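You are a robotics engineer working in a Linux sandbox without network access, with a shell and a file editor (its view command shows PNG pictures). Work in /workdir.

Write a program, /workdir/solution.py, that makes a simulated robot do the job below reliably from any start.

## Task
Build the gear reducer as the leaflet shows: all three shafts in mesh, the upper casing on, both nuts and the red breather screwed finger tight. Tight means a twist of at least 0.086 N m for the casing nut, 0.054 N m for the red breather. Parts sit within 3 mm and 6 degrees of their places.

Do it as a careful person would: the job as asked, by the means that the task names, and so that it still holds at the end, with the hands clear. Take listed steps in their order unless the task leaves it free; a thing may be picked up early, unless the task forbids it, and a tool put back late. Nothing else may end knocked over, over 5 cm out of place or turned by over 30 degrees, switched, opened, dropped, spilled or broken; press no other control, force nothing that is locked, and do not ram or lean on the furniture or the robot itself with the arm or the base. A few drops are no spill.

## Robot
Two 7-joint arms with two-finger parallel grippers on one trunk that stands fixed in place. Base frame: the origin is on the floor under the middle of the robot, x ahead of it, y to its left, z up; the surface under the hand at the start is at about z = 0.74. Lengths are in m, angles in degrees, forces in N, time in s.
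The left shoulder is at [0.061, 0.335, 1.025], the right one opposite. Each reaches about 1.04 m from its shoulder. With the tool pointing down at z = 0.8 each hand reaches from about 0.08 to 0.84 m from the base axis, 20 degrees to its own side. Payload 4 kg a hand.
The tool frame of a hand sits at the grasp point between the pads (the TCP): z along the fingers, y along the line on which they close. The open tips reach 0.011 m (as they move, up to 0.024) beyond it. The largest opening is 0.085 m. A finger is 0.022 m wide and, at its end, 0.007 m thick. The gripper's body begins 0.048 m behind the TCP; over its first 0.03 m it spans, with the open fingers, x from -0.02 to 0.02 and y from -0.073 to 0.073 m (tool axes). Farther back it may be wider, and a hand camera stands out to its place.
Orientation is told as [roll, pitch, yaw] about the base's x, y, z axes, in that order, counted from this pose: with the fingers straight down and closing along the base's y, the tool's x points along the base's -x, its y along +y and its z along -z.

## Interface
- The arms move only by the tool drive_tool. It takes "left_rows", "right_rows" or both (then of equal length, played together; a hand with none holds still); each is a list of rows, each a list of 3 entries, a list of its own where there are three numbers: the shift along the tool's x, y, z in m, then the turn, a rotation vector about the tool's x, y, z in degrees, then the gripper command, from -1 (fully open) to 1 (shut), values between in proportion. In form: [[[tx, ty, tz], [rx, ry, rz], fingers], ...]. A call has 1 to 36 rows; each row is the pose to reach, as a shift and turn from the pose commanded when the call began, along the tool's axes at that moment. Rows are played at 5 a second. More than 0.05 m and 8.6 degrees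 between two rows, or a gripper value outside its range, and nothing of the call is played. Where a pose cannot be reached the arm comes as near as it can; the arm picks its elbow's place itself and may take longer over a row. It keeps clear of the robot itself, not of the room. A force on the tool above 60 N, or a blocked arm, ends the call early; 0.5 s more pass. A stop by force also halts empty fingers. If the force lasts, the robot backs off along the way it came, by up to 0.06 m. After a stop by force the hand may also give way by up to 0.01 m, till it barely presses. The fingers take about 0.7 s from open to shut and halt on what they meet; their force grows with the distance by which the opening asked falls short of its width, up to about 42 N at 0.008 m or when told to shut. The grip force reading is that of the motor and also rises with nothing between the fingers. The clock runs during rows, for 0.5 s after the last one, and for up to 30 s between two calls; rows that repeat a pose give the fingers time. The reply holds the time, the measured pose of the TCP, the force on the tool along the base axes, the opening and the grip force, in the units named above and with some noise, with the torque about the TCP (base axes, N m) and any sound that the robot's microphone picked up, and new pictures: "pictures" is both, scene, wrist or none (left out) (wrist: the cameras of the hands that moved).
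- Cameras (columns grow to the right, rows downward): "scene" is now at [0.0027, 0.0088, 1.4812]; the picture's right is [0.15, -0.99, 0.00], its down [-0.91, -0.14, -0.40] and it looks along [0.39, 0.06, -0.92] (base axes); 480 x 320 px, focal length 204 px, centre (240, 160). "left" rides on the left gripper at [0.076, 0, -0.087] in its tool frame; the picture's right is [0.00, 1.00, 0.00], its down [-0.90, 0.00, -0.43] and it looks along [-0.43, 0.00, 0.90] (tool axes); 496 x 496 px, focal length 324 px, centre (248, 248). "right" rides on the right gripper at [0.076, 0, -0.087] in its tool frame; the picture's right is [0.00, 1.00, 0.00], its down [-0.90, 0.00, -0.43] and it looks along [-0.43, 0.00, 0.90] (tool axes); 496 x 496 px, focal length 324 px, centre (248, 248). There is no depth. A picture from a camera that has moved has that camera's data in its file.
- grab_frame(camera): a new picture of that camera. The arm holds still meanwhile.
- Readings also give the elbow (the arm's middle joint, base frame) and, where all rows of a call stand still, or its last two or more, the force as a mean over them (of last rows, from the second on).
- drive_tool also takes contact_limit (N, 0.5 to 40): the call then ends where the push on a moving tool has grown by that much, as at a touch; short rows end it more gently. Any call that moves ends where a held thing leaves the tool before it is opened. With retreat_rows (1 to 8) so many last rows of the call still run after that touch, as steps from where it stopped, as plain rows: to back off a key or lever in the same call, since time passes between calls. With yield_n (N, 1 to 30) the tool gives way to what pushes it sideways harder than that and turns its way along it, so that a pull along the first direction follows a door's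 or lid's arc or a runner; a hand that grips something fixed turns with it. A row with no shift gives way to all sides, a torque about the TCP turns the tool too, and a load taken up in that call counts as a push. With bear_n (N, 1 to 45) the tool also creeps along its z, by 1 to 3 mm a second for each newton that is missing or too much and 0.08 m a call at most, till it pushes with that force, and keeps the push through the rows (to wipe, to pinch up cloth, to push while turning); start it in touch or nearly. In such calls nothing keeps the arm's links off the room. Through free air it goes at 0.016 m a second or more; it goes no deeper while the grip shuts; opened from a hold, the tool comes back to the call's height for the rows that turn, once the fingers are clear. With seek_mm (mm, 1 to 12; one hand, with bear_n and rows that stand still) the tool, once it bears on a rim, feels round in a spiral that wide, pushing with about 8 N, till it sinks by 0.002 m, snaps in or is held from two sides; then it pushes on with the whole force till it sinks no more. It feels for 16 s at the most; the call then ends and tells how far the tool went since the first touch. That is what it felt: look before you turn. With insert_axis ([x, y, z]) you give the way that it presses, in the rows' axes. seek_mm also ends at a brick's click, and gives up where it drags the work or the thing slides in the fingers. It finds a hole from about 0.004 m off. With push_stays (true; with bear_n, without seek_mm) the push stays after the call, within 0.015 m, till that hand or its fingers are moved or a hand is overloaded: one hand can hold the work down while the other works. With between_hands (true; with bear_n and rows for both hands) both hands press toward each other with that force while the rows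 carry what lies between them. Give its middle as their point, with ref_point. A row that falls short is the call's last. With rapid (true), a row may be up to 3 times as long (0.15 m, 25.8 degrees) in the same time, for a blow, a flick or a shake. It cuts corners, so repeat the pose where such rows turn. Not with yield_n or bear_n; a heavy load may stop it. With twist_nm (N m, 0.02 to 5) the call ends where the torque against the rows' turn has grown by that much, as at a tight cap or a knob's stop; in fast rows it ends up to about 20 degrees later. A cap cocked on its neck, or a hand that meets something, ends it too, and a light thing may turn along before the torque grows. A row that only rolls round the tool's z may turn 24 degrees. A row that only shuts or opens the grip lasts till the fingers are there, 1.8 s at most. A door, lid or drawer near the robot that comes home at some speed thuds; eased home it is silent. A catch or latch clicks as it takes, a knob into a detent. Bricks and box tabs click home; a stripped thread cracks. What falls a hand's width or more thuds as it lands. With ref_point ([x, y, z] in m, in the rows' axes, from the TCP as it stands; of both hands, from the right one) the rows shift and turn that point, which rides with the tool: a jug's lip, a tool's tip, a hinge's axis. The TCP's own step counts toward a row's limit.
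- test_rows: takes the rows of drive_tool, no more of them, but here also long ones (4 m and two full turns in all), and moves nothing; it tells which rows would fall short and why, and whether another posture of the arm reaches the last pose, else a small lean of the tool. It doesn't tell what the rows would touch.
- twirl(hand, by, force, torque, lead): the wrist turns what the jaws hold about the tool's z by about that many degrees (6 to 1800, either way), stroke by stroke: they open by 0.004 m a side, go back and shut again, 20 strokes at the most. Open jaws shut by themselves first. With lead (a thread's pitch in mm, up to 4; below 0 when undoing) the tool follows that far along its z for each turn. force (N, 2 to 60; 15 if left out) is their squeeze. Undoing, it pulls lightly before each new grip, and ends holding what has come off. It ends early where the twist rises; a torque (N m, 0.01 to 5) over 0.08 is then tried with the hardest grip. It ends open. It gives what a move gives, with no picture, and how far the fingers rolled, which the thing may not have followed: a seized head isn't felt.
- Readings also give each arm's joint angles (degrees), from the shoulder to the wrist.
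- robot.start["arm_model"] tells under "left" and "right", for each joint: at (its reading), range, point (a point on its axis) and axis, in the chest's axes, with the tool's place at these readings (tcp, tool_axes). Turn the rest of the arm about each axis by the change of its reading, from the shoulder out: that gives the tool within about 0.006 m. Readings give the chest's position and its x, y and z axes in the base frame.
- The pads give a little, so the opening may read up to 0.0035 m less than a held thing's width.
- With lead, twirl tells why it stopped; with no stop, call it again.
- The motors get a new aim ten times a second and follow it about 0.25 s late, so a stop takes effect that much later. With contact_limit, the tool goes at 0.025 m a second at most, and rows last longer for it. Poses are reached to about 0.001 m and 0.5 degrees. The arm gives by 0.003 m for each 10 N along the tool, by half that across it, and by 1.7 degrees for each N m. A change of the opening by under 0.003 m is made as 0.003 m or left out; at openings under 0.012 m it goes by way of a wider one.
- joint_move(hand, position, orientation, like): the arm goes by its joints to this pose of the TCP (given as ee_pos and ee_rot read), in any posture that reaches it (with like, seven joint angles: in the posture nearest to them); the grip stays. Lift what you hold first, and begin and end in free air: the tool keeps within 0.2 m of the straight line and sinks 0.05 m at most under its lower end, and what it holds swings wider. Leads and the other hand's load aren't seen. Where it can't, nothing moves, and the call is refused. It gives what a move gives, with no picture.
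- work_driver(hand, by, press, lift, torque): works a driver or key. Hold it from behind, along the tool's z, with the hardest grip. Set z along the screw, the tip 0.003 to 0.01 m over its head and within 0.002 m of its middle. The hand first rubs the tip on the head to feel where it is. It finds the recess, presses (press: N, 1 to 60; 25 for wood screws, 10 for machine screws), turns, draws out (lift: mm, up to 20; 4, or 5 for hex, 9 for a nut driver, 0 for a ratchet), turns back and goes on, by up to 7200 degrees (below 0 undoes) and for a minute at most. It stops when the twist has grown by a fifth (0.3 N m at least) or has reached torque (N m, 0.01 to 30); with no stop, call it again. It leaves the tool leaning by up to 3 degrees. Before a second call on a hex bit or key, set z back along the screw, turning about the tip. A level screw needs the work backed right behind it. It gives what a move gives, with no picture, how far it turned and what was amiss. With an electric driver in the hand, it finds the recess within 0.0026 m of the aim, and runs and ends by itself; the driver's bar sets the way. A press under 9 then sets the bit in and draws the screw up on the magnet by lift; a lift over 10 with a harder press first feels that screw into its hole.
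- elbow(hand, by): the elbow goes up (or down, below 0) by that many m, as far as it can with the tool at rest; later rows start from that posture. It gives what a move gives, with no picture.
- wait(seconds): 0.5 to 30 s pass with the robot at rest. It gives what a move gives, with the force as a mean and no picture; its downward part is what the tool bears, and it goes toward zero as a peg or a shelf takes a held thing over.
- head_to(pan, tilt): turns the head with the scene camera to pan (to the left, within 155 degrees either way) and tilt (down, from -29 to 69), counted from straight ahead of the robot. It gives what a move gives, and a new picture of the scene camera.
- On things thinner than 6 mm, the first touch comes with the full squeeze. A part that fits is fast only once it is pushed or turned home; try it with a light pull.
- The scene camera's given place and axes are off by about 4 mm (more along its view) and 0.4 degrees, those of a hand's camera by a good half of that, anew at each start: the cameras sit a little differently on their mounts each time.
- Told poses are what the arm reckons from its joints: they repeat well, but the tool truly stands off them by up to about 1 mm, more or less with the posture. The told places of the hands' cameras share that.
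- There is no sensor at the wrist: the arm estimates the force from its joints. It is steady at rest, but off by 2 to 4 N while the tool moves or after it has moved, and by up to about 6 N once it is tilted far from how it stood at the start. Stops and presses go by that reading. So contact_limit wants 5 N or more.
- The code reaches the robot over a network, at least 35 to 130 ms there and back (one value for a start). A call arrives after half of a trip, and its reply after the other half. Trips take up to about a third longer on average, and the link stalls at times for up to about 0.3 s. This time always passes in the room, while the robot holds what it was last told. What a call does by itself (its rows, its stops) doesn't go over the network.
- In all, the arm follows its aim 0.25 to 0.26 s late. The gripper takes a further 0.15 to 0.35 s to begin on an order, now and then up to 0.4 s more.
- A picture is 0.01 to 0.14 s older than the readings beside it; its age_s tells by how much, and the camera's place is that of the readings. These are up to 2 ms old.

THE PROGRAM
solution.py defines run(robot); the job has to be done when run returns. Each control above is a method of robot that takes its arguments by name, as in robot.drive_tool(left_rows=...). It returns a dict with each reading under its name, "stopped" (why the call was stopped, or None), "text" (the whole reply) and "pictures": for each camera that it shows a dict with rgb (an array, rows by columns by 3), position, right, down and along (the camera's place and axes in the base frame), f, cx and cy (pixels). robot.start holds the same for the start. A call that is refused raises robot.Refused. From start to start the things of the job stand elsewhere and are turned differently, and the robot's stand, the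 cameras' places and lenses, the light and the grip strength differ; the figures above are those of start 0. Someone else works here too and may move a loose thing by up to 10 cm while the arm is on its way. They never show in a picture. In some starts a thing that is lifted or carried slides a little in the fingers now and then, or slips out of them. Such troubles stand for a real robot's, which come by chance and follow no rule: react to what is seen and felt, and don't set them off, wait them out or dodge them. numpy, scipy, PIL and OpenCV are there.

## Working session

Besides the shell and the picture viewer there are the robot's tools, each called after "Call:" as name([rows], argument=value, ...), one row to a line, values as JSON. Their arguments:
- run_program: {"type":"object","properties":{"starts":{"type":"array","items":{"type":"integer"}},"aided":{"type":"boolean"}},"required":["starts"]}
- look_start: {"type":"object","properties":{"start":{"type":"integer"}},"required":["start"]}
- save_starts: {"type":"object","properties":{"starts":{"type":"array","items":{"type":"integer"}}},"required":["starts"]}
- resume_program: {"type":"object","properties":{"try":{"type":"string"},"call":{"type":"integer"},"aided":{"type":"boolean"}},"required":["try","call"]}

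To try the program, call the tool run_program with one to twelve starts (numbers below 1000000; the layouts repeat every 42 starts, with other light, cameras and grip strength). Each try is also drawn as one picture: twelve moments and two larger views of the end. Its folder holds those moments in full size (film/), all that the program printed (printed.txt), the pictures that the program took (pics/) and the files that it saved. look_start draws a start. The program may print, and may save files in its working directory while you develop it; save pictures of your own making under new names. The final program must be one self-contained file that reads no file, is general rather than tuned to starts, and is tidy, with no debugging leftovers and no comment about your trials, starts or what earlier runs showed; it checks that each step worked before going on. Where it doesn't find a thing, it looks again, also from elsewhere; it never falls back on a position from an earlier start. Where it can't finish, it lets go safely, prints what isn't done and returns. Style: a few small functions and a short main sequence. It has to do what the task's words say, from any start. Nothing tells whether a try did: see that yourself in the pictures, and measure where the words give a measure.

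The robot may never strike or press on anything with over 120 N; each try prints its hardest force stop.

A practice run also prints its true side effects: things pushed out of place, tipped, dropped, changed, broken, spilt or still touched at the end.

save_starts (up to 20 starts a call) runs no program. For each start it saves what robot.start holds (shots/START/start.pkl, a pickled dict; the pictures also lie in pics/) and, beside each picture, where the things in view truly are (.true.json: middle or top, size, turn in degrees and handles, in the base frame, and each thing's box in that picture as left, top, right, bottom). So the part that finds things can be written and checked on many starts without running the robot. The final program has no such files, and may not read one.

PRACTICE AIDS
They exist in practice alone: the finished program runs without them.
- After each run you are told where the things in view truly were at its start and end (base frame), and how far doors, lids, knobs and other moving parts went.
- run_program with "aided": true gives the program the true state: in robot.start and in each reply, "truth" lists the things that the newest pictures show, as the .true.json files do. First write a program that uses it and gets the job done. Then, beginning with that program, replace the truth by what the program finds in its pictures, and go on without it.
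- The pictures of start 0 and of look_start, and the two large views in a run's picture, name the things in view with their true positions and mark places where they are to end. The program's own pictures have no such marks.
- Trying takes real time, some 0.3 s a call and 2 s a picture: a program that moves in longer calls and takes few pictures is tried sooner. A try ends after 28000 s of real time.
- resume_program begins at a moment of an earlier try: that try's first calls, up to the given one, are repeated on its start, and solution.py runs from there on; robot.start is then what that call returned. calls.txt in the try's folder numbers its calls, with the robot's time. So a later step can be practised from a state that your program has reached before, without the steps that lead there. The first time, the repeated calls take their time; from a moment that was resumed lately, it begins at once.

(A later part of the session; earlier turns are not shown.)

```bash
cd /workdir && cat src/d_sight.py src/e_find.py
```

```text
# ---------------------------------------------------------------- fitting shapes to pictures

FREE, LEVEL = (20, 20, 20, 30, 30, 30), (20, 20, 20, 0.05, 0.05, 30)


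def ramp(x, nought, one):
    return np.clip((x - nought) / (one - nought), 0, 1)


def camera_pose(picture):
    u, _, vt = np.linalg.svd(np.column_stack([picture["right"], picture["down"], picture["along"]]))
    return pose(picture["position"], u @ vt)


class View:
    """A picture with the pose of its camera, and the things (shape, pose) known to be in the way."""

    def __init__(self, picture, told, mount=np.eye(4), blockers=()):
        self.told, self.mount, self.blockers = told, mount, list(blockers)
        self.rgb, self.f = picture["rgb"], picture["f"]
        self.centre = np.array([picture["cx"], picture["cy"]]) - 0.5
        self.size = np.array(self.rgb.shape[1::-1])
        r, g, b = cv2.split(cv2.GaussianBlur(self.rgb.astype(np.float32), (0, 0), 0.7))
        channels = np.dstack([(r + g + b) / 3, 2 * g - r - b, r - b])
        gain = np.clip(200 / (cv2.GaussianBlur(channels[..., 0], (0, 0), 6) + 30), 1, 3)
        self.slopes = [cv2.Scharr(channels, -1, i, 1 - i) / 32 * gain[..., None] for i in (1, 0)]

    @property
    def T(self):
        return self.told @ self.mount

    @property
    def eye(self):
        return self.T[:3, 3]

    def pixels(self, points):
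        q = place(inv(self.T), points)
        return q[..., :2] / np.maximum(q[..., 2:], MM) * self.f + self.centre

    def on_plane(self, pixels, z):
        rays = np.insert((np.asarray(pixels) - self.centre) / self.f, 2, 1, axis=-1) @ self.T[:3, :3].T
        return self.eye + rays * (z - self.eye[2]) / np.minimum(rays[..., 2:], -0.01)

    def shows(self, points, others=()):
        """Which points lie in the picture with nothing in front of them."""
        uv = self.pixels(points)
        free = np.all((uv > 3) & (uv < self.size - 4), axis=1)
        for shape, T in [*self.blockers, *others]:
            if free.any() and shape.near_line(place(inv(T), self.eye), place(inv(T), points[free])):
                free[free] = ~shape.hides(place(inv(T), self.eye), place(inv(T), points[free]), 0.2 * MM)
        return free

    def covered(self, bodies, colours=None, grown=3):
        """The mask of the pixels that these (shape, pose) cover, or their solids of some colours."""
        mask = np.zeros(self.rgb.shape[:2], np.uint8)
        for shape, T in bodies:
            for colour, corners in zip(shape.colours, shape.corners):
                points = place(T, corners)
                points = points[(points - self.eye) @ self.T[:3, 2] > 0.01]
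                if len(points) > 2 and (colours is None or colour in colours):
                    cv2.fillConvexPoly(mask, cv2.convexHull(self.pixels(points).round().astype(np.int32)), 1)
        return cv2.dilate(mask, np.ones((2 * grown + 1,) * 2, np.uint8)) > 0

    def within(self, zone):
        """The mask of the pixels that look at a zone of the bench, given by two corners."""
        spots = self.on_plane(np.dstack(np.meshgrid(*map(np.arange, self.size))), BENCH)[..., :2]
        return np.all((spots > zone[0]) & (spots < zone[1]), axis=2)

    def colours(self):
        """For each colour, how much each pixel has it (0 to 1), judged against the bench."""
        logs = np.log(cv2.GaussianBlur(self.rgb.astype(np.float32), (0, 0), 1.0) + 8)
        bench = self.within([(0.25, -0.58), (0.69, 0.58)]) & ~self.covered(self.blockers)
        r, g, b = cv2.split(logs - np.median(logs[bench] if bench.any() else logs.reshape(-1, 3), axis=0))
        green, warm, light = g - (r + b) / 2, ramp(r - b, 0.3, 0.5), (r + g + b) / 3
        grey = ramp(green, -0.02, -0.055) * (1 - warm)
        glint = ramp(abs(light - cv2.medianBlur(light, 5)) + abs(light - cv2.blur(light, (9, 9))), 0.1, 0.25)
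        return {"green": ramp(green, 0.05, 0.12) * ramp(r - b, 0.3, 0.1), "gold": warm * ramp(green, 0.06, 0.13),
                "wood": warm * ramp(abs(green), 0.16, 0.08), "red": warm * ramp(green, -0.15, -0.3),
                "white": grey * np.maximum(ramp(light, -0.4, -0.1) * ramp(r - b, -0.02, 0.05), ramp(light, 0.15, 0.3)),
                "steel": np.maximum(grey, glint * (1 - warm) * ramp(green, 0.08, 0.03))}

    def edges_of(self, shape, T, others=()):
        index = shape.edges(place(inv(T), self.eye))
        return index[self.shows(place(T, shape.points[index]), others)]

    def match(self, points, tangents, sigma):
        """For each edge point: the nearest edge's offset, its weight, and how the point's shift changes it."""
        uv = self.pixels(points)
        along = self.pixels(points + tangents * 0.1 * MM) - uv
        n = along[:, ::-1] * (1, -1) / np.maximum(norm(along, axis=1, keepdims=True), 1e-9)
        steps = np.arange(-np.ceil(2.5 * sigma) - 1, np.ceil(2.5 * sigma) + 2)
        grid = (uv[:, None] + steps[:, None] * n[:, None]).astype(np.float32)
        gx, gy = [cv2.remap(g, grid, None, cv2.INTER_LINEAR) for g in self.slopes]
        across = norm(gx * n[:, 0, None, None] + gy * n[:, 1, None, None], axis=2)
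        parallel = (across ** 2 / (np.sum(gx ** 2 + gy ** 2, 2) + 1e-6))[:, 1:-1]
        low, mid, high = across[:, :-2], across[:, 1:-1], across[:, 2:]
        offset = steps[1:-1] + np.clip(0.5 * (low - high) / np.minimum(low - 2 * mid + high, -1e-6), -0.5, 0.5)
        weight = (mid >= low) * (mid > high) * mid ** 2 / (mid ** 2 + 36) * parallel ** 3
        weight = weight * np.exp(-0.5 * (offset / sigma) ** 2)
        best = np.arange(len(uv)), weight.argmax(1)
        q = place(inv(self.T), points)
        rate = np.column_stack([n, -np.sum(n * q[:, :2], 1) / q[:, 2]]) * self.f / q[:, 2:] @ self.T[:3, :3].T
        return offset[best], weight[best], rate


def stiffness(slack, axes=np.eye(3)):
    """The pull that keeps a pose within this slack (three mm, three degrees) along these axes."""
    both = np.kron(np.eye(2), axes)
    return both @ np.diag((np.array(slack) * np.repeat((MM, DEG), 3)) ** -2.0) @ both.T


def refine(shape, T, views, slack=FREE, sigmas=(4, 3, 2, 1.5, 1, 1), others=(), axes=np.eye(3)):
    """The pose near T at which the shape's edges lie on those of the pictures, and how well in each (0 to 1)."""
    start, seen_at, pull = T, None, stiffness(slack, axes)
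    for sigma in sigmas:
        if seen_at is None or np.any(np.array(gap(T, seen_at)) > (1.5 * MM, 2 * DEG)):
            seen_at, indices = T, [view.edges_of(shape, T, others) for view in views]
        H, b = pull.copy(), -pull @ difference(T, start)
        scores = np.zeros(len(views))
        for k, (view, index) in enumerate(zip(views, indices)):
            if len(index) > 10:
                points = place(T, shape.points[index])
                offset, weight, rate = view.match(points, shape.tangents[index] @ T[:3, :3].T, sigma)
                J = np.hstack([rate, np.cross(points - T[:3, 3], rate)])
                H += (J.T * weight) @ J / sigma ** 2
                b += (J.T * weight) @ offset / sigma ** 2
                scores[k] = weight.mean()
        T = nudged(T, np.linalg.solve(H, b))
    return T, scores


def fit_mounts(groups, T):
    """From each camera's views of the lower casing: the score, the casing's pose, and each camera's true seat."""
    seats, T = np.zeros((len(groups), 6)), levelled(pose((*T[:2, 3], BENCH + SPLIT * MM), T[:3, :3]))
    for sigma in (6, 6, 5, 4, 4, 3, 3, 2, 2, 1.5, 1, 1, 1):
        H = block_diag(stiffness((100, 100, 0.001, 0.001, 0.001, 30)), *[stiffness((5, 5, 5, 1, 1, 1))] * len(seats))
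        b, weights = np.zeros(len(H)), []
        for k, view in [(k, view) for k, views in enumerate(groups) for view in views]:
            view.mount = nudged(np.eye(4), seats[k])
            index = view.edges_of(LOWER, T)
            if len(index) < 30:
                continue
            points, R = place(T, LOWER.points[index]), view.T[:3, :3]
            offset, weight, rate = view.match(points, LOWER.tangents[index] @ T[:3, :3].T, sigma)
            J = np.zeros((len(index), len(H)))
            J[:, :6] = np.hstack([rate, np.cross(points - T[:3, 3], rate)])
            J[:, 6 * k + 6:6 * k + 12] = -np.hstack([rate @ R, np.cross(points - view.eye, rate) @ R])
            H += (J.T * weight) @ J / sigma ** 2
            b += (J.T * weight) @ offset / sigma ** 2
            weights.extend(weight)
        step = np.linalg.solve(H, b).reshape(-1, 6)
        T, seats = nudged(T, step[0]), seats + step[1:]
    return np.mean(weights or 0), T, [nudged(np.eye(4), seat) for seat in seats]

# ---------------------------------------------------------------- finding things

SEEN = 0.3
REACH = np.array([(0.12, -0.7), (0.92, 0.7)])


@dataclass(eq=False)
class Part:
    """A thing on the bench. rests: the ways it may lie, each the tilt of its z (degrees) and its lift (mm)."""
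    name: str
    shape: Shape
    period: float = 0.0
    rests: tuple = ((0, 0),)
    T: np.ndarray = None
    fitted: bool = False


def over_bench(shape, T):
    return place(T, shape.points)[:, 2].min() - BENCH


def lying(shape, tilt, lift=0):
    """The pose of a shape that lies on the bench with its z tilted towards x."""
    R = rot(Y * tilt * DEG)
    return pose(Z * (BENCH + lift * MM - (shape.points @ R[2]).min()), R)


def evidence(view, colour, known, zone):
    """A picture of two planes: where the colour shows, and where it could."""
    shown = view.colours[colour]
    alike = view.covered(known, {colour, "white", "steel"})
    could = ~view.covered(view.blockers, grown=6) & (~view.covered(known) | ((shown > 0.5) & ~alike))
    could &= view.within(zone)
    return np.dstack([shown * could, could]).astype(np.float32)


def level_grid(zone, cell):
    return np.dstack(np.meshgrid(*[np.arange(low, high, cell) for low, high in zone.T]))


def from_above(views, pictures, grid, z):
    """How well the views agree that each point of a level grid has the colour."""
    corners = np.array([(0, 0), (100, 0), (0, 100), (100, 100)], np.float32)
    total = 0
    for view, picture in zip(views, pictures):
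        pixels = view.centre + corners - 50
        cells = (view.on_plane(pixels, z)[:, :2] - grid[0, 0]) / (grid[1, 1] - grid[0, 0])
        warp = cv2.getPerspectiveTransform(pixels.astype(np.float32), cells.astype(np.float32))
        total += cv2.warpPerspective(picture, warp, grid.shape[1::-1])
    return (total[..., 0] / (total[..., 1] + 0.05)) ** 3


def bare_bench(views):
    """A level grid, and the mask of its points that are bare bench."""
    grid = level_grid(REACH, 0.01)
    shown = [1 - np.max(list(view.colours.values()), axis=0) for view in views]
    could = [~view.covered(view.blockers, grown=6) for view in views]
    bare = from_above(views, [np.dstack([a * b, b]).astype(np.float32) for a, b in zip(shown, could)], grid, BENCH)
    labels = cv2.connectedComponents((bare > 0.4).astype(np.uint8), connectivity=4)[1]
    return grid, labels == np.bincount(labels[labels > 0], minlength=1).argmax()


def stencils(shape, T, heights, cell):
    """For each colour and height a filter: plus within the shape, minus in a band round its outline."""
    steps = np.arange(-int(shape.radius / cell) - 4, int(shape.radius / cell) + 5) * cell
    points = np.stack(np.meshgrid(heights, steps, steps, indexing="ij")[::-1], axis=-1)
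    depths = np.array([shape.depths(place(inv(T), row)) for row in points.reshape(-1, len(steps), 3)])
    inside = depths.min(2).reshape(points.shape[:3]) < cell / 4
    colours = np.array(shape.colours)[depths.argmin(2)].reshape(inside.shape)
    away = cv2.distanceTransform((~binary_fill_holes(inside.any(0))).astype(np.uint8), cv2.DIST_L2, 3)
    band = (away > 1) & (away < 4)
    shares = {colour: (inside & (colours == colour)) / inside.sum() for colour in set(shape.colours)}
    return {(colour, z): (plus - band / band.sum() * plus.sum()).astype(np.float32)
            for colour, layers in shares.items() for z, plus in zip(heights, layers) if plus.any()}


def guesses(part, views, known):
    """The poses at which the part's shape best fills its colours, each with that fill (0 to 1)."""
    shape, found = part.shape, []
    cell = np.clip(shape.radius / 16, 1.5 * MM, 8 * MM)
    grid, bare = bare_bench(views)
    zone = np.array([grid[bare].min(0), grid[bare].max(0)])
    grid = level_grid(zone, cell)
    pictures = {colour: [evidence(view, colour, known, zone) for view in views] for colour in set(shape.colours)}
    for tilt, lift in part.rests:
        rest = lying(shape, tilt, lift)
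        zs = place(rest, shape.points)[:, 2]
        heights = zs.min() + min(np.ptp(zs), 0.08) * np.array([0.1, 0.3, 0.5, 0.7, 0.9])
        layers = {(colour, z): from_above(views, pictures[colour], grid, z) for colour in pictures for z in heights}
        turns = np.arange(0, 360, 10 if shape.radius > 0.1 else 15) if tilt % 180 or not part.period else [0]
        for T in [turned(rest, Z * turn * DEG) for turn in turns]:
            fill = sum(cv2.filter2D(layers[key], -1, stencil, borderType=cv2.BORDER_CONSTANT)
                       for key, stencil in stencils(shape, T, heights, cell).items())
            peaks = (fill > 0.12) & (fill == cv2.dilate(fill, np.ones((9, 9))))
            found += [(value, shifted(T, (*spot, 0))) for value, spot in zip(fill[peaks], grid[peaks])]
    places = []
    for fill, T in sorted(found, key=lambda guess: -guess[0])[:1000]:
        here = next((here for here in places if gap(T, here[0][1])[0] < shape.radius), None)
        if here is None:
            places.append([(fill, T)])
        elif len(here) < 6 and all(gap(T, U)[1] > 25 * DEG for _, U in here):
            here.append((fill, T))
    return [guess for here in places[:3] for guess in here if guess[0] > 0.5 * places[0][0][0]]


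def lock_on(part, T, views, slack=FREE, **options):
    """refine, tried from several turns of the part about its axis."""
    spins = np.arange(0, part.period, 5 * DEG if part.period < 1 else 20 * DEG) if part.period else [0]
    tries = [refine(part.shape, T @ pose(R=rot(Z * spin)), views, slack, **options) for spin in spins]
    return max(tries, key=lambda result: result[1].mean())


def clearest(views, shape, T, known):
    """The three views, at most, that show the shape best."""
    points = place(T, shape.points[::max(1, len(shape.points) // 60)])
    shares = np.array([view.shows(points, known).mean() for view in views])
    order = np.argsort([norm(view.eye - T[:3, 3]) for view in views] / np.maximum(shares, 0.01) ** 2)
    return [views[k] for k in order[:3] if shares[k] > max(0.6 * shares.max(), 0.25)]


def find(part, views, known):
    """The pose of a part that lies somewhere on the bench, or None."""
    slack, tries = LEVEL if len(part.rests) == 1 else (20, 20, 6, 30, 30, 30), []
    for fill, T in guesses(part, views, known):
        near = clearest(views, part.shape, T, known)
        if near:
            T, scores = refine(part.shape, T, near, slack, (8, 6, 4, 3, 2), known)
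            tries.append((scores.mean() * fill ** 1.5, fill, T, near))
    results = [(*lock_on(part, T, near, slack, others=known), fill)
               for _, fill, T, near in sorted(tries, key=lambda one: -one[0])[:4]]
    results = [(scores.mean() * fill ** 1.5, T) for T, scores, fill in results if scores.mean() > 0.8 * SEEN]
    return max(results, key=lambda one: one[0])[1] if results else None


def bare_spots(views):
    """Points of the bench with nothing near them."""
    grid, bare = bare_bench(views)
    roomy = cv2.blur(bare.astype(np.float32), (11, 11), borderType=cv2.BORDER_CONSTANT) > 0.9
    return np.insert(grid[::3, ::3][roomy[::3, ::3]], 2, BENCH, axis=1)


def find_leaflet(view):
    """The pose of the leaflet's stand whose outline holds the most white, or None."""
    worth = view.colours["white"] - 0.3

    def value(x, y, yaw):
        T = pose((x, y, BENCH), rot(Z * yaw * DEG))
        return worth[view.covered([(LEAFLET, T)], grown=0)].sum(), T

    best, steps = (0.85, 0, 90), np.array([0.04, 0.08, 8])
    for reach in (6, 2, 2, 2):
        best = max((best + steps * k for k in itertools.product(range(-reach, reach + 1), repeat=3)),
                   key=lambda spot: value(*spot)[0])
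        steps /= 2.5
    total, T = value(*best)
    return T if total > 300 else None
```

```bash
cd /workdir && cat src/f_arm.py src/g_plan.py
```

```text
# ---------------------------------------------------------------- the arms

OPEN = 0.085
POSTURE = np.radians([0, 45, 0, 85, 0, 80, 0])


class Failed(Exception):
    """A step did not work."""


def lean_and_yaw(R):
    lean = swing(-Z, R[:, 2])
    upright = rot(-lean) @ R @ DOWN
    return lean, np.arctan2(upright[1, 0], upright[0, 0])


def downward(yaw):
    return rot(Z * yaw) @ DOWN


def backed(T, by):
    """A tool pose drawn back along the fingers."""
    return shifted(T, -T[:3, 2] * by)


class Arm:
    """One arm: its last readings, its kinematics and its moves."""

    def __init__(self, robot, side):
        self.robot, self.side, self.sign = robot, side, 1 if side == "left" else -1
        self.read(robot.start)
        model, chest = robot.start["arm_model"][side], np.array(robot.start["chest position"])
        self.zero, self.limits = np.radians(model["at"]), np.radians(model["range"])
        self.axes, self.pivots = np.array([unit(a) for a in model["axis"]]), model["point"] + chest
        self.rest = pose(model["tcp"] + chest, self.T[:3, :3])
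        self.lens = inv(self.T) @ camera_pose(robot.start["pictures"][side])
        self.mount, self.opening, self.load = np.eye(4), OPEN, None

    def read(self, reply):
        angles = Rotation.from_euler("xyz", reply[self.side + "_ee_rot"], degrees=True)
        self.T = self.aim = pose(reply[self.side + "_ee_pos"], angles.as_matrix() @ DOWN)
        self.joints, self.width = np.radians(reply[self.side + "_joint angles"]), reply[self.side + "_width"]
        self.force, self.reply = np.array(reply[self.side + "_wrist_force"]), reply

    def forward(self, joints):
        """The tool's places, axes and Jacobians for rows of joint angles."""
        R, t = np.tile(np.eye(3), (len(joints), 1, 1)), np.zeros((len(joints), 3))
        axes, pivots = [], []
        for axis, pivot, angles in zip(self.axes, self.pivots, (joints - self.zero).T):
            axes.append(R @ axis)
            pivots.append(R @ pivot + t)
            R = R @ rot(np.outer(angles, axis))
            t = pivots[-1] - R @ pivot
        p, axes = R @ self.rest[:3, 3] + t, np.array(axes)
        J = np.concatenate([np.cross(axes, p - np.array(pivots)), 0.3 * axes], axis=2)
        return p, R @ self.rest[:3, :3], J.transpose(1, 2, 0)

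    def solve(self, poses):
        """Joint angles for tool poses, and the angle left to the nearest limit (below 0: out of reach)."""
        poses = np.array(poses)
        joints = np.tile(POSTURE, (len(poses), 1))
        for k in range(40):
            p, R, J = self.forward(joints)
            error = np.hstack([poses[:, :3, 3] - p, 0.3 * rotvec(poses[:, :3, :3] @ R.transpose(0, 2, 1))])
            ease = np.array([1, 1, 1, 1, 1, 1, 0.01]) * 0.02 * 0.8 ** k + 1e-5
            b = np.einsum("nij,ni->nj", J, error) + ease * (POSTURE - joints)
            step = np.linalg.solve(J.transpose(0, 2, 1) @ J + np.diag(ease + 3e-4), b[..., None])[..., 0]
            joints += step / np.maximum(1, abs(step).max(1, keepdims=True) / 0.4)
            joints[:, 3], joints[:, 6] = np.maximum(joints[:, 3], 0.1), wrap(joints[:, 6])
        spare = np.minimum(joints - self.limits[:, 0], self.limits[:, 1] - joints)
        spare[:, 3] = np.minimum(spare[:, 3], joints[:, 3] - 15 * DEG)
        return joints, np.minimum(spare.min(1), abs(joints[:, 5]) - 12 * DEG) - (norm(error, axis=1) > 2 * MM)

    def path(self, A, B, step=0.035, turn=8 * DEG):
        """Poses from A to B that keep off the shoulder and turn the way round that the last joint allows."""
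        (lean, yaw), (lean_b, yaw_b) = lean_and_yaw(A[:3, :3]), lean_and_yaw(B[:3, :3])
        spin, line = wrap(yaw_b - yaw), np.linspace(A[:3, 3], B[:3, 3], 50)
        if abs(spin) > 10 * DEG or gap(A, B)[0] > 0.1:
            first, last = self.solve([A, B])[0][:, 6]
            wanted = self.sign * ((self.joints[6] if norm((A - self.T)[:2]) < 0.05 else first) - last)
            spin, out = wanted + wrap(spin - wanted), line[:, :2] - self.pivots[0, :2]
            away = norm(out, axis=1)
            line[:, :2] += out * np.maximum(min(0.36, away[0], away[-1]) / away - 1, 0)[:, None]
        run = np.r_[0, np.cumsum(norm(np.diff(line, axis=0), axis=1))]
        count = int(max(run[-1] / step, (abs(spin) + norm(lean_b - lean)) / turn)) + 1
        return [pose([np.interp(k * run[-1], run, values) for values in line.T],
                     rot(lean + (lean_b - lean) * k) @ downward(yaw + spin * k))
                for k in np.arange(1, count + 1) / count]

    def drive(self, poses, **options):
        """Plays the poses; says whether the last was reached."""
        fingers = float(np.clip(1 - 2 * self.opening / OPEN, -1, 1))
        while poses:
            steps = [inv(self.aim) @ T for T in poses[:36]]
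            count = next((k for k, T in enumerate(steps) if gap(np.eye(4), T)[1] > 160 * DEG), len(steps))
            rows = [[T[:3, 3].tolist(), (rotvec(T[:3, :3]) / DEG).tolist(), fingers] for T in steps[:count]]
            self.read(self.robot.drive_tool(**{self.side + "_rows": rows}, **options))
            last, poses = poses[count - 1], poses[count:]
            if self.reply["stopped"] or np.any(np.array(gap(self.T, last)) > (5 * MM, 3 * DEG)):
                return False
            if "bear_n" not in options:
                self.aim = nudged(last, 0.25 * difference(self.T, last))
        return True

    def go(self, *targets, **speed):
        poses = [self.aim]
        for target in targets:
            poses += self.path(poses[-1], target, **speed)
        arrived = self.drive(poses[1:] + poses[-1:])
        if not arrived and not self.reply["stopped"] and gap(self.T, poses[-1])[0] < 0.012:
            arrived = self.drive(self.path(self.aim, poses[-1], **speed) + poses[-1:])
        if not arrived:
            raise Failed(f"the {self.side} arm: " + (self.reply["stopped"] or "it fell short").split(";")[0])

    def feel(self, target, limit=10, step=3 * MM):
        """Moves gently to the target, or to a touch that is felt twice; gives the distance that is left."""
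        left = gap(self.T, target)[0]
        for _ in range(4):
            arrived = self.drive(self.path(self.aim, target, step, 3 * DEG), contact_limit=limit)
            before, left = left, gap(self.T, target)[0]
            if arrived or left < 2.5 * MM or before - left < MM:
                break
        return left

    def fingers(self, opening):
        self.opening = opening
        self.drive([self.aim] * 3)

    def picture(self):
        self.drive([self.aim], pictures="wrist")
        hand = hand_shape(round(self.width / MM)), self.T
        return View(self.reply["pictures"][self.side], self.T @ self.lens, self.mount, [hand])

    def facing(self, point, R, distance):
        """The tool pose with these axes from which the camera has the point in the middle of its picture."""
        return pose(point - R @ (self.lens[:3, 3] + self.lens[:3, 2] * distance), R)

# ---------------------------------------------------------------- grips and ways

HOVER = 0.045
PLAY = 0.011
MARGIN = 0.012
LEANS = (0, 15, -15, 30, -30, 45, -45)


@dataclass
class Grip:
    T: np.ndarray
    width: float


@dataclass
class Load:
    """A part in a hand: its pose in the tool's axes, and the grip by which it was taken up."""
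    part: Part
    held: np.ndarray
    grip: Grip


def pinches(point, across, width, depth, leans):
    """Grips that close along `across` with the tips `depth` beyond the point, leaning about that line."""
    axes = [rot(across * lean * DEG) @ frame(s * across, -Z) for lean in leans for s in BOTH]
    return [Grip(pose(point + R[:, 2] * (depth - tip_reach(width)), R), width) for R in axes]


def side_grips(T, z, width, depth, leans):
    """Grips across a round or six-sided thing at that height along its axis; by its flats where it stands upright."""
    flats = [T[:3, :3] @ rot(Z * turn * DEG) @ X for turn in (30, 90, 150)]
    lines = flats if abs(T[2, 2]) > 0.95 else [np.cross(Z, T[:3, 2])]
    return [grip for line in lines for grip in pinches(place(T, Z * z), unit(line * (1, 1, 0)), width, depth, leans)]


def spun(goal, held, spins):
    """Tool poses that bring a held part to the goal, turned about its own axis by these angles (degrees)."""
    return [goal @ pose(R=rot(Z * spin * DEG)) @ inv(held) for spin in spins]


def most_upright(goal, held):
    """As spun, for the one turn that leaves the tool the most upright."""
    down, fingers = goal[:3, :3].T @ -Z, held[:3, :3].T @ Z
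    return spun(goal, held, [(np.arctan2(down[1], down[0]) - np.arctan2(fingers[1], fingers[0])) / DEG])


def lean_of(T):
    return np.arccos(np.clip(-T[2, 2], -1, 1))


def hand_at(T, width):
    return hand_shape(round(width / MM), True), T


def clearance(body, obstacles, floor=BENCH):
    """How far a (shape, pose) keeps from the obstacles and from the floor."""
    shape, T = body
    points = place(T, shape.points)
    least = points[:, 2].min() - floor
    for other, U in obstacles:
        for solid, near in ((other, place(inv(U), points)), (shape, place(inv(T) @ U, other.points))):
            near = near[np.all((near > solid.low - 0.02) & (near < solid.high + 0.02), axis=1)]
            if len(near):
                least = min(least, solid.depths(near).min())
    return least


def raised(T, height):
    return shifted(T, Z * max(height - T[2, 3], 0))


def best_plan(job, part, T, grips, goals):
    """The easiest (arm, grip, tool pose at the goal) that takes a part from T to one of goals(pose in the hand)."""
    pairs = [(grip, target) for grip in grips if lean_of(grip.T) < 62 * DEG
             for target in goals(inv(grip.T) @ T) if lean_of(target) < 62 * DEG]
    options = []
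    for arm in job.arms if pairs else ():
        poses = [U for grip, target in pairs
                 for U in (grip.T, raised(backed(grip.T, HOVER), 0.9), target, raised(backed(target, HOVER), 0.9))]
        spare = arm.solve(poses)[1].reshape(len(pairs), -1).min(1)
        options += [(lean_of(grip.T) + lean_of(target) + 2 * max(20 * DEG - room, 0) - 0.05 * room
                     + 0.2 * gap(grip.T, target)[0] - 0.3 * arm.sign * T[1, 3], arm, grip, target)
                    for (grip, target), room in zip(pairs, spare) if room > 2 * DEG]
    obstacles = job.obstacles(part)

    def free(U, width, things):
        return all(clearance(hand_at(backed(U, by), width + PLAY), things, BENCH - MM) > 1.5 * MM
                   for by in (0, HOVER / 2, HOVER))

    takes = {}
    for _, arm, grip, target in sorted(options, key=lambda option: option[0]):
        if id(grip) not in takes:
            takes[id(grip)] = free(grip.T, grip.width, obstacles + [(part.shape, T)])
        if takes[id(grip)] and free(target, grip.width, obstacles):
            return arm, grip, target
    return None


def free_heights(job, arm, poses, floor):
    """For each tool pose the least height at which the hand and its load keep clear of things and of the floor."""
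    obstacles = job.obstacles(arm.load and arm.load.part)
    bodies = [hand_at(np.eye(4), max(arm.opening, arm.width))]
    bodies += [(arm.load.part.shape, arm.load.held)] if arm.load else []

    def least(T):
        lowest = min(place(T @ U, shape.points)[:, 2].min() for shape, U in bodies)
        for rise in np.arange(floor + MARGIN + MM - lowest, 1.1 - T[2, 3], 0.01):
            if all(clearance((shape, shifted(T, Z * rise) @ U), obstacles) > MARGIN for shape, U in bodies):
                return T[2, 3] + rise
        return np.inf

    return np.array([least(T) for T in poses])


def travel(job, arm, target):
    """Takes the empty hand up, over and down to the target."""
    floor = BENCH + 0.065 * (norm((target - arm.T)[:2, 3]) > 0.04)
    height = free_heights(job, arm, [arm.T, *arm.path(arm.T, target, 0.02, 12 * DEG)], floor).max()
    if height == np.inf:
        raise Failed(f"the {arm.side} hand has no free way")
    arm.go(raised(arm.T, height), raised(target, height), target)


def carry(job, arm, target):
    """Takes the load to the target low over the bench, round tall things rather than over them."""
    beside = [shifted(target, rot(Z * turn * DEG) @ X * 0.12) for turn in range(0, 360, 45)]
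    ways = [arm.path(arm.T, target, 0.02)]
    if norm((target - arm.T)[:2, 3]) > 0.04:
        ways += [arm.path(arm.T, via, 0.02) + arm.path(via, target, 0.02) for via in beside]
    best = np.inf, None
    for way in [[arm.T, *way] for way in ways]:
        heights = maximum_filter1d(free_heights(job, arm, way, BENCH), 3)
        if heights.max() < np.inf:
            way = [pose((*T[:2, 3], z), T[:3, :3]) for T, z in zip(way, heights)]
            cost = sum(0.02 + over_bench(arm.load.part.shape, T @ arm.load.held) for T in way)
            best = min(best, (cost + 100 * np.sum(arm.solve(way)[1] < 0), way), key=lambda one: one[0])
    if best[1] is None:
        raise Failed(f"there is no free way for the {arm.load.part.name}")
    arm.go(*best[1][:-1], raised(target, best[1][-1][2, 3]), target, step=0.021, turn=8.1 * DEG)


def park(job, arm):
    """Takes the hand out of the way, to its own side."""
    home = pose((0.35, 0.62 * arm.sign, 0.98), downward(arm.sign * 90 * DEG))
    if gap(arm.T, home)[0] > 0.02:
        try:
            travel(job, arm, home)
        except Failed:
            if arm.T[2, 3] < 0.93:
                raise
    usual = arm.solve([home])[0][0]
    if gap(arm.T, home)[0] > 0.02 or abs(arm.joints - usual).max() > 60 * DEG:
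        arm.read(job.robot.joint_move(hand=arm.side, position=home[:3, 3].tolist(),
                                      orientation=[0, 0, 90 * arm.sign], like=(usual / DEG).tolist()))


def take_turn(job, arm):
    for other in job.arms:
        if other is not arm:
            park(job, other)


def look(job, arm, point, distance, yaw, pitch):
    """A view of a point with the hand at this yaw and pitch (degrees) or as near as it gets, in a list; or none."""
    across = np.cross(unit((point - arm.pivots[0]) * (1, 1, 0)), Z)
    changes = sorted(itertools.product((0, 8, -8, 16, -16, 24, 32, 40), (0, 45, -45, 90, -90, 135, -135)),
                     key=lambda change: abs(change[0]) + abs(change[1]) / 3)
    stands = [arm.facing(point, rot(across * lean * DEG) @ downward((yaw + turn) * DEG) @ rot(Y * pitch * DEG), distance)
              for lean, turn in changes]
    for stand, room in zip(stands, arm.solve(stands)[1]):
        if room > 10 * DEG and clearance(hand_at(stand, OPEN), job.obstacles(), BENCH + 0.06) > 0.02:
            take_turn(job, arm)
            arm.opening = OPEN
            travel(job, arm, stand)
            return [arm.picture()]
    return []
```

```bash
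cd /workdir && cat src/h_steps.py
```

```text
# ---------------------------------------------------------------- knowing the bench

TRIES = 7


class Job:
    """The robot and what is known of the bench."""

    def __init__(self, robot):
        self.robot, self.arms = robot, [Arm(robot, side) for side in ("left", "right")]
        self.leaflet, self.lower = Part("leaflet", LEAFLET), Part("lower casing", LOWER)
        self.rest, self.block = Part("shaft rest", REST), Part("plug block", BLOCK)
        self.upper = Part("upper casing", UPPER)
        self.output = Part("output shaft", OUTPUT, 15 * DEG, ((65, 0), (90, 0), (100, 3), (149, 0), (180, 0)))
        self.counter = Part("countershaft", COUNTER, 30 * DEG, ((90, 0), (57, 0), (149, 0), (180, 0), (0, 0)))
        self.pinion = Part("pinion shaft", PINION, 30 * DEG, ((78, 0), (90, 0), (90, 25)))
        self.breather = Part("red breather", BREATHER, 60 * DEG, ((86, 0), (47, 0), (180, 0), (0, 4.5)))
        self.nuts = [Part("casing nut", NUT, 60 * DEG, ((0, 0), (90, 0))) for _ in STUDS]
        self.loose = [self.upper, self.rest, self.block, self.output, self.pinion, self.counter, self.breather, *self.nuts]
        self.spots, self.surveys = [], 0

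    def obstacles(self, but=None):
        parts = [self.leaflet, self.lower, *self.loose]
        return [(part.shape, part.T) for part in parts if part is not but and part.T is not None]


def survey(job):
    """Each hand's views of its half of the bench, from other places each time."""
    shift, yaw, distance = ((0, 90, 0.34), (0.04, 45, 0.3), (-0.04, 135, 0.32))[job.surveys % 3]
    job.surveys += 1
    spots = [(x, y) for k, y in enumerate((0.08, 0.29, 0.5)) for x in (0.32, 0.5, 0.68)[::(-1) ** k]]
    return {arm: [view for x, y in spots for view in
                  look(job, arm, np.array([x + shift, (y - shift) * arm.sign, BENCH]), distance, yaw * arm.sign, 25)]
            for arm in job.arms}


def calibrate(job, views):
    """Finds how the cameras truly sit on the hands, by looking at the lower casing from several sides."""
    middle = job.lower.T[:3, 3] - Z * 0.012
    groups = {arm: views[arm] + [view for yaw in (0, 90, 180) for pitch in (15, -15)
                                 for view in look(job, arm, middle, 0.22, yaw * arm.sign, pitch)]
              for arm in job.arms[::-1]}
    fits = [fit_mounts(list(groups.values()), turned(job.lower.T, Z * turn)) for turn in (0, np.pi)]
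    score, T, mounts = max(fits, key=lambda fit: fit[0])
    if score < SEEN:
        raise Failed("the lower casing was not made out")
    job.lower.T = T
    for arm, mount in zip(groups, mounts):
        for holder in (arm, *views[arm]):
            holder.mount = mount


def take_stock(job, views):
    """Finds the loose things anew, save those that are still seen on the casing."""
    for part in job.loose:
        if part.T is not None and not part.fitted:
            near = clearest(views, part.shape, part.T, job.obstacles(part))
            on_casing = near and np.all(abs(place(inv(job.lower.T), part.T[:3, 3])) < (0.12, 0.02, 0.07))
            T, scores = lock_on(part, part.T, near, others=job.obstacles(part)) if on_casing else (None, [0])
            part.T = T if np.mean(scores) > SEEN else None
    for part in job.loose:
        if part.T is None:
            part.T = find(part, views, job.obstacles())
    job.spots = bare_spots(views)


def look_around(job):
    """Surveys the bench, a second time if something is missing."""
    views = []
    for _ in range(2):
        views += sum(survey(job).values(), [])
        take_stock(job, views)
        if all(part.T is not None for part in job.loose):
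            break


def get_bearings(job, lower):
    """Finds the leaflet's stand and the lower casing, calibrates the hands' cameras and finds the loose things."""
    for arm in job.arms:
        park(job, arm)
    for pan, tilt in ((0, 50), (10, 40), (-10, 60)):
        picture = job.robot.head_to(pan=pan, tilt=tilt)["pictures"]["scene"]
        scene = View(picture, camera_pose(picture))
        job.leaflet.T = find_leaflet(scene)
        if job.leaflet.T is not None:
            break
    views = survey(job)
    both = sum(views.values(), [])
    lower.T = find(lower, both, job.obstacles(lower))
    if lower.T is None:
        raise Failed("the lower casing was not found")
    calibrate(job, views)
    if job.leaflet.T is not None:
        job.leaflet.T = refine(LEAFLET, job.leaflet.T, both, (20, 20, 0.1, 0.05, 0.05, 5), (12, 10, 8, 6, 4, 3, 2))[0]
    take_stock(job, both)
    if any(part.T is None for part in job.loose):
        look_around(job)
    lower.fitted = True


def settle(job, part, views):
    """Takes the part's pose from close views, each of which has to show it. Small parts keep the way they rest."""
    T, slack = part.T, list(FREE)
    if part.shape.radius < 0.04:
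        if abs(T[2, 2]) > 0.97:
            T, slack = levelled(T), list(LEVEL)
        if over_bench(part.shape, T) < 3 * MM:
            T, slack[2] = shifted(T, -Z * over_bench(part.shape, T)), 0.05
    T, scores = lock_on(part, T, views, slack, sigmas=(7, 5, 4, 3, 2, 1.5, 1, 1), others=job.obstacles(part))
    if not views or scores.min() < 0.8 * SEEN or scores.mean() < SEEN:
        raise Failed(f"the {part.name} is not where it was")
    if part.shape is NUT and T[2, 2] < 0:
        T = T @ pose(R=rot(X * np.pi))
    part.T = shifted(T, -Z * min(over_bench(part.shape, T), 0))


def inspect(job, part, arm=None):
    """Two close looks at a part; gives the views."""
    if part.T is None:
        raise Failed(f"the {part.name} was not found")
    arm = arm or max(job.arms, key=lambda arm: arm.sign * part.T[1, 3])
    views = [view for pitch in (35, 5) for view in look(job, arm, part.T[:3, 3], 0.2, 90 * arm.sign, pitch)]
    settle(job, part, views)
    return views


def true_up(job, base, views):
    """Corrects the pose of a thing that stands level by a little, to where these views show it."""
    T, scores = refine(base.shape, base.T, views, (2, 2, 0.01, 0.01, 0.01, 1), (3, 2, 1.5, 1, 1), job.obstacles(base))
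    if scores.max() < SEEN:
        raise Failed(f"the {base.name} is not where it was")
    base.T = T


# ---------------------------------------------------------------- taking and placing

def reach_for(job, arm, part, grip):
    """Brings the open fingers round the part, with a last look on the way; gives the grip as it then is."""
    take_turn(job, arm)
    travel(job, arm, backed(grip.T, HOVER))
    T, scores = refine(part.shape, part.T, [arm.picture()], (2, 2, 0.3, 0.3, 0.3, 2), (5, 3, 2, 1.5, 1),
                       job.obstacles(part))
    if scores[0] < 0.8 * SEEN:
        raise Failed(f"the {part.name} is not where it was")
    grip, part.T = Grip(T @ inv(part.T) @ grip.T, grip.width), T
    arm.fingers(grip.width + PLAY)
    arm.go(backed(grip.T, 0.02))
    if arm.feel(grip.T) > 2.5 * MM:
        raise Failed(f"the fingers met something on the way to the {part.name}")
    return grip


def pick(job, arm, part, grip):
    """Takes the part and lifts it a little."""
    grip = reach_for(job, arm, part, grip)
    arm.fingers(0)
    if abs(arm.width - grip.width + MM) > 4 * MM:
        raise Failed(f"the fingers missed the {part.name}")
    arm.load = Load(part, inv(arm.T) @ part.T, grip)
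    arm.go(shifted(arm.T, Z * 0.014), step=0.007)
    check_load(arm, arm.picture())


def check_load(arm, view):
    """Sees where the part now sits in the hand; its depth and tilt are taken anew only if it has moved."""
    shape, expected = arm.load.part.shape, arm.T @ arm.load.held
    for slack in ((1, 0.3, 0.1, 0.5, 0.5, 1), (5, 0.5, 5, 1, 15, 2)):
        T, scores = refine(shape, expected, [view], slack, (7, 5, 4, 3, 2, 1.5, 1, 1), axes=arm.T[:3, :3])
        if scores[0] > SEEN and gap(T, expected)[0] < 1.5 * MM and gap(T, expected)[1] < 2 * DEG:
            break
    if scores[0] < SEEN:
        raise Failed(f"the {arm.load.part.name} has shifted in the fingers")
    arm.load.held = inv(arm.T) @ T


def release(arm):
    """Opens the fingers a little and draws them back."""
    if arm.load:
        arm.load.part.T, arm.load = arm.T @ arm.load.held, None
    arm.fingers(min(arm.width + PLAY, OPEN))
    arm.go(backed(arm.T, HOVER), step=0.015)


def set_down(job, arm, target):
    carry(job, arm, shifted(target, Z * 0.015))
    arm.feel(shifted(target, -Z * 4 * MM), 7, 2 * MM)
    release(arm)


def relay(job, part, any_grips, grips, goals):
    """Lays the part down where, and turned so that, one of the grips can take it to its goal."""
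    rest, obstacles = lying(part.shape, *part.rests[0]), job.obstacles(part)
    edges = np.vstack([place(T, shape.points[::5])[:, :2] for shape, T in obstacles])
    room = np.array([norm(edges - spot[:2], axis=1).min() - part.shape.radius for spot in job.spots])
    cost = [abs(spot[0] - 0.47) + 0.3 * norm(spot - part.T[:3, 3]) - 2 * min(wide, 0.08)
            for spot, wide in zip(job.spots, room)]
    for spot in [job.spots[k] for k in np.argsort(cost) if room[k] > 0.015][:24:3]:
        ends = [shifted(turned(rest, Z * yaw * DEG), spot * (1, 1, 0)) for yaw in range(0, 360, 30)]
        plans = [(best_plan(job, part, T, grips(T), goals), T) for T in ends]
        ends = [T for plan, T in plans if plan and all(best_plan(job, part, U, grips(U), goals) for U in (turned(T, Z * 0.15), turned(T, -Z * 0.15)))]
        plan = best_plan(job, part, part.T, any_grips(part.T), lambda held: [
            target for T in ends for target in (most_upright(T, held) if part.rests[0][0] else spun(T, held, [0]))])
        if plan:
            arm, grip, target = plan
            end = target @ inv(grip.T) @ part.T
            pick(job, arm, part, grip)
            return set_down(job, arm, end @ inv(arm.load.held))
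    raise Failed(f"no way was found to take the {part.name}")


def fetch(job, part, grips, goals, any_grips):
    """Picks the part up for one of its goals, after laying it better if need be; gives the arm and its target."""
    for _ in range(3):
        inspect(job, part)
        plan = best_plan(job, part, part.T, grips(part.T), goals)
        if plan:
            pick(job, plan[0], part, plan[1])
            return plan[0], plan[2]
        relay(job, part, any_grips, grips, goals)
    raise Failed(f"the {part.name} could not be laid so that it can be taken")


def aim(job, arm, base):
    """From above the goal: sees where the part sits in the hand, and where its base stands."""
    view = arm.picture()
    check_load(arm, view)
    arm.load.part.T = arm.T @ arm.load.held
    true_up(job, base, [view])


def lower_onto(job, arm, base, target, target_of, clear, slack):
    """Lowers the load to target_of(pose in the hand, attempt), aiming anew whenever it stops short."""
    carry(job, arm, shifted(target, Z * (clear + 0.012)))
    for attempt in range(4):
        aim(job, arm, base)
        target = target_of(arm.load.held, attempt)
        arm.go(shifted(target, Z * clear), step=0.004)
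        arm.feel(shifted(target, -Z * 2 * MM), 10, 2.5 * MM)
        note('short', (arm.T[2, 3] - target[2, 3]) / MM)
        if arm.T[2, 3] - target[2, 3] < slack:
            return
        arm.go(shifted(target, Z * (clear + 0.012)), step=0.006)
    raise Failed(f"the {arm.load.part.name} would not go down into its place")


def sits_at(part, goal, distance=2 * MM, angle=3 * DEG):
    """Whether the part was last seen at the goal; a round one may be turned about its axis."""
    if part.T is None:
        return False
    apart, turn = gap(part.T, goal)
    return apart < distance and (norm(swing(part.T[:3, 2], goal[:3, 2])) if part.period else turn) < angle


# ---------------------------------------------------------------- shafts and upper casing

def bearing_grips(T):
    return pinches(T[:3, 3], T[:3, 2], 0.056, -5.5 * MM, LEANS) if abs(T[2, 2]) < 0.9 else []


def seat_of(job, shaft):
    x, facing = {job.output: (SEATS[0], 90), job.counter: (SEATS[1], -90), job.pinion: (SEATS[2], -90)}[shaft]
    return job.lower.T @ pose((x * MM, 0, 0), rot(X * facing * DEG))


def seat_shaft(job, part):
    def any_grips(T):
        return bearing_grips(T) + side_grips(T, 9 * MM, 0.034 if part is job.pinion else 0.064, 5 * MM, LEANS)

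    def goals(held):
        return most_upright(seat_of(job, part), held)

    def target_of(held, attempt):
        return goals(held)[0] @ held @ pose(R=rot(Z * (0, 7, -7, 3)[attempt] * DEG)) @ inv(held)

    arm = None
    if not sits_at(part, seat_of(job, part)):
        arm, target = fetch(job, part, bearing_grips, goals, any_grips)
        lower_onto(job, arm, job.lower, target, target_of, 0.034, 2 * MM)
        release(arm)
    views = inspect(job, part, arm)
    true_up(job, job.lower, views)
    for shaft in [shaft for shaft in (job.output, job.counter, job.pinion) if shaft.fitted or shaft is part]:
        shaft.fitted = False
        settle(job, shaft, views)
        note('seated', _p(inv(seat_of(job, shaft)) @ shaft.T))
        if not sits_at(shaft, seat_of(job, shaft)):
            raise Failed(f"the {shaft.name} is not in its seat")
        shaft.fitted = True


def hood_grips(T):
    return [grip for lean in (0, 10, -10, 20, -20)
            for grip in pinches(place(T, Z * 0.02), T[:3, 1], 0.048, -0.011 * np.sin(abs(lean) * DEG), [lean])]


def close_casing(job, part):
    def target_of(held, attempt):
        return job.lower.T @ pose((0, (0, 0, 0.7, -0.7)[attempt] * MM, 0)) @ inv(held)

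    arm = None
    if not sits_at(part, job.lower.T):
        arm, target = fetch(job, part, hood_grips, lambda held: spun(job.lower.T, held, [0]), hood_grips)
        lower_onto(job, arm, job.lower, target, target_of, 0.036, 2 * MM)
        release(arm)
    true_up(job, job.lower, inspect(job, part, arm))
    note('seated', _p(inv(job.lower.T) @ part.T))
    if not sits_at(part, job.lower.T):
        raise Failed("the upper casing is not down on the lower one")
    part.T, part.fitted = levelled(pose((*part.T[:2, 3], job.lower.T[2, 3]), part.T[:3, :3])), True


# ---------------------------------------------------------------- nuts and breather

def nut_grips(T, leans=(0,)):
    return side_grips(T, 0, 0.017, 2.5 * MM, leans)


def head_grips(T):
    return side_grips(T, 0, 0.02, -2.5 * MM, [0]) if T[2, 2] > 0.95 else []


def cap_grips(T, leans=(45, -45, 37, -37, 53, -53)):
    return side_grips(shifted(T, -Z * 0.5 * MM), 10.5 * MM, 0.02, 0, leans)


def start_thread(job, arm, target, spot):
    """Sets the load on its thread, and turns it under a light push until it holds against a light pull."""
    part, target = arm.load.part, shifted(target, Z * 0.02)
    wind = arm.sign * arm.solve([target])[0][0, 6] + 75 * DEG
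    carry(job, arm, turned(target, Z * wind, place(job.upper.T, spot)))
    for _ in range(4):
        aim(job, arm, job.upper)
        centre = place(job.upper.T, spot)
        upright = pose(arm.T[:3, 3], downward(lean_and_yaw(arm.T[:3, :3])[1]))
        target = shifted(upright, centre - (upright @ arm.load.held)[:3, 3])
        arm.go(shifted(target, Z * 4 * MM), step=0.004)
        arm.feel(shifted(target, -Z * 4 * MM), 7, 1.5 * MM)
        note('touch', (arm.T[2, 3] - target[2, 3]) / MM)
        arm.drive([turned(arm.aim, -Z * turn * DEG, centre) for turn in range(0, 151, 10)], bear_n=5)
        down = arm.T
        note('turned', (arm.T[2, 3] - target[2, 3]) / MM)
        left = arm.feel(shifted(down, Z * 6 * MM), 6, MM)
        note('pull', left / MM)
        if left > 2.5 * MM:
            arm.drive([down] * 2)
            part.T, arm.load = arm.T @ arm.load.held, None
            return
        arm.go(shifted(arm.T, Z * 0.014), shifted(target, Z * 0.02))
    raise Failed(f"the thread of the {part.name} would not catch")


def tighten(job, arm, part, torque):
    """Turns what is between the fingers until it has twice taken the torque."""
    axis, stops = arm.T[:2, 3], 0
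    for _ in range(6):
        height = arm.T[2, 3]
        arm.read(job.robot.twirl(hand=arm.side, by=180 if stops else 720, lead=1.5, torque=torque, force=20))
        arm.opening, part.T = arm.width, shifted(part.T, Z * (arm.T[2, 3] - height))
        stops += "torque" in (arm.reply["stopped"] or "")
        if stops == 2:
            return
        arm.go(pose((*axis, arm.T[2, 3]), downward(lean_and_yaw(arm.T[:3, :3])[1])))
    raise Failed(f"the {part.name} does not get tight")


def screw_on(job, part, grips, any_grips, place_mm, travel_mm, torque):
    """Screws the part down to its place on the upper casing, from travel_mm above that."""
    seat = job.upper.T @ pose(np.array(place_mm) * MM)
    start = shifted(seat, Z * travel_mm * MM)
    if part.T is not None and norm((part.T - seat)[:2, 3]) < 3 * MM and sits_at(part, seat, 0.012, 10 * DEG):
        inspect(job, part)
        plan = best_plan(job, part, part.T, grips(part.T), lambda held: spun(part.T, held, [0]))
        if not plan:
            raise Failed(f"the {part.name} is out of reach")
        arm = plan[0]
        reach_for(job, arm, part, plan[1])
    else:
        arm, target = fetch(job, part, grips, lambda held: spun(start, held, range(0, 360, 30)), any_grips)
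        start_thread(job, arm, target, (np.array(place_mm) + Z * travel_mm) * MM)
    tighten(job, arm, part, torque)
    release(arm)
    true_up(job, job.upper, inspect(job, part, arm))
    seat = job.upper.T @ pose(np.array(place_mm) * MM)
    note('seated', _p(inv(seat) @ part.T))
    if not sits_at(part, seat, 2.5 * MM, 6 * DEG):
        raise Failed(f"the {part.name} is not down on its seat")
    part.fitted = True


def screw_nut(job, part):
    x = STUDS[job.nuts.index(part)]
    screw_on(job, part, lambda T: nut_grips(T) if abs(T[2, 2]) > 0.95 else [], lambda T: nut_grips(T, LEANS),
             (x, 0, BOSS + 5), 9, 0.22)


def stand_breather(job):
    """Stands the breather in the plug block, so that it can be taken from above."""
    part = job.breather
    inspect(job, job.block)

    def target_of(held, attempt):
        return levelled(pose(job.block.T[:3, 3], (arm.T @ held)[:3, :3])) @ inv(held)

    arm, target = fetch(job, part, cap_grips, lambda held: spun(job.block.T, held, range(0, 360, 15)),
                        lambda T: cap_grips(T, LEANS))
    lower_onto(job, arm, job.block, target, target_of, 0.011, 2.5 * MM)
    release(arm)


def screw_breather(job, part):
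    if part.T is None or part.T[2, 2] < 0.95:
        stand_breather(job)
    screw_on(job, part, head_grips, head_grips, (VENT_X, 0, VENT_Z), 7, 0.18)


# ---------------------------------------------------------------- the sequence

def let_go(job):
    """Puts back what a hand still holds, and takes both hands out of the way."""
    for arm in sorted(job.arms, key=lambda arm: arm.T[2, 3]):
        arm.read(job.robot.wait(seconds=0.5))
        if arm.load and arm.width < arm.load.grip.width - 8 * MM:
            arm.load = None
        try:
            if arm.load:
                set_down(job, arm, arm.load.grip.T)
        finally:
            if arm.load or (arm.opening < OPEN and free_heights(job, arm, [arm.T], BENCH)[0] > arm.T[2, 3]):
                release(arm)
        park(job, arm)


def attempt(job, step, part, again):
    """Does a step; after a mishap it first lets go and looks at the bench anew. Says whether it worked."""
    try:
        if again:
            let_go(job)
            if job.lower.fitted:
                look_around(job)
        step(job, part)
        return True
    except (Failed, job.robot.Refused) as why:
        print(why)
        note('MISHAP', why)
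        return False


def run(robot):
    job = Job(robot)
    steps = {job.lower: get_bearings, job.output: seat_shaft, job.counter: seat_shaft, job.pinion: seat_shaft,
             job.upper: close_casing, job.nuts[0]: screw_nut, job.nuts[1]: screw_nut, job.breather: screw_breather}
    worked, tries = True, dict.fromkeys(steps, 0)
    while (todo := [part for part in steps if not part.fitted]) and tries[todo[0]] < TRIES:
        tries[todo[0]] += 1
        worked = attempt(job, steps[todo[0]], todo[0], again=not worked)
    try:
        let_go(job)
    except (Failed, robot.Refused) as why:
        print(why)
    print("Not done: " + ", ".join(part.name for part in todo) if todo else "The gear reducer is built.")
```

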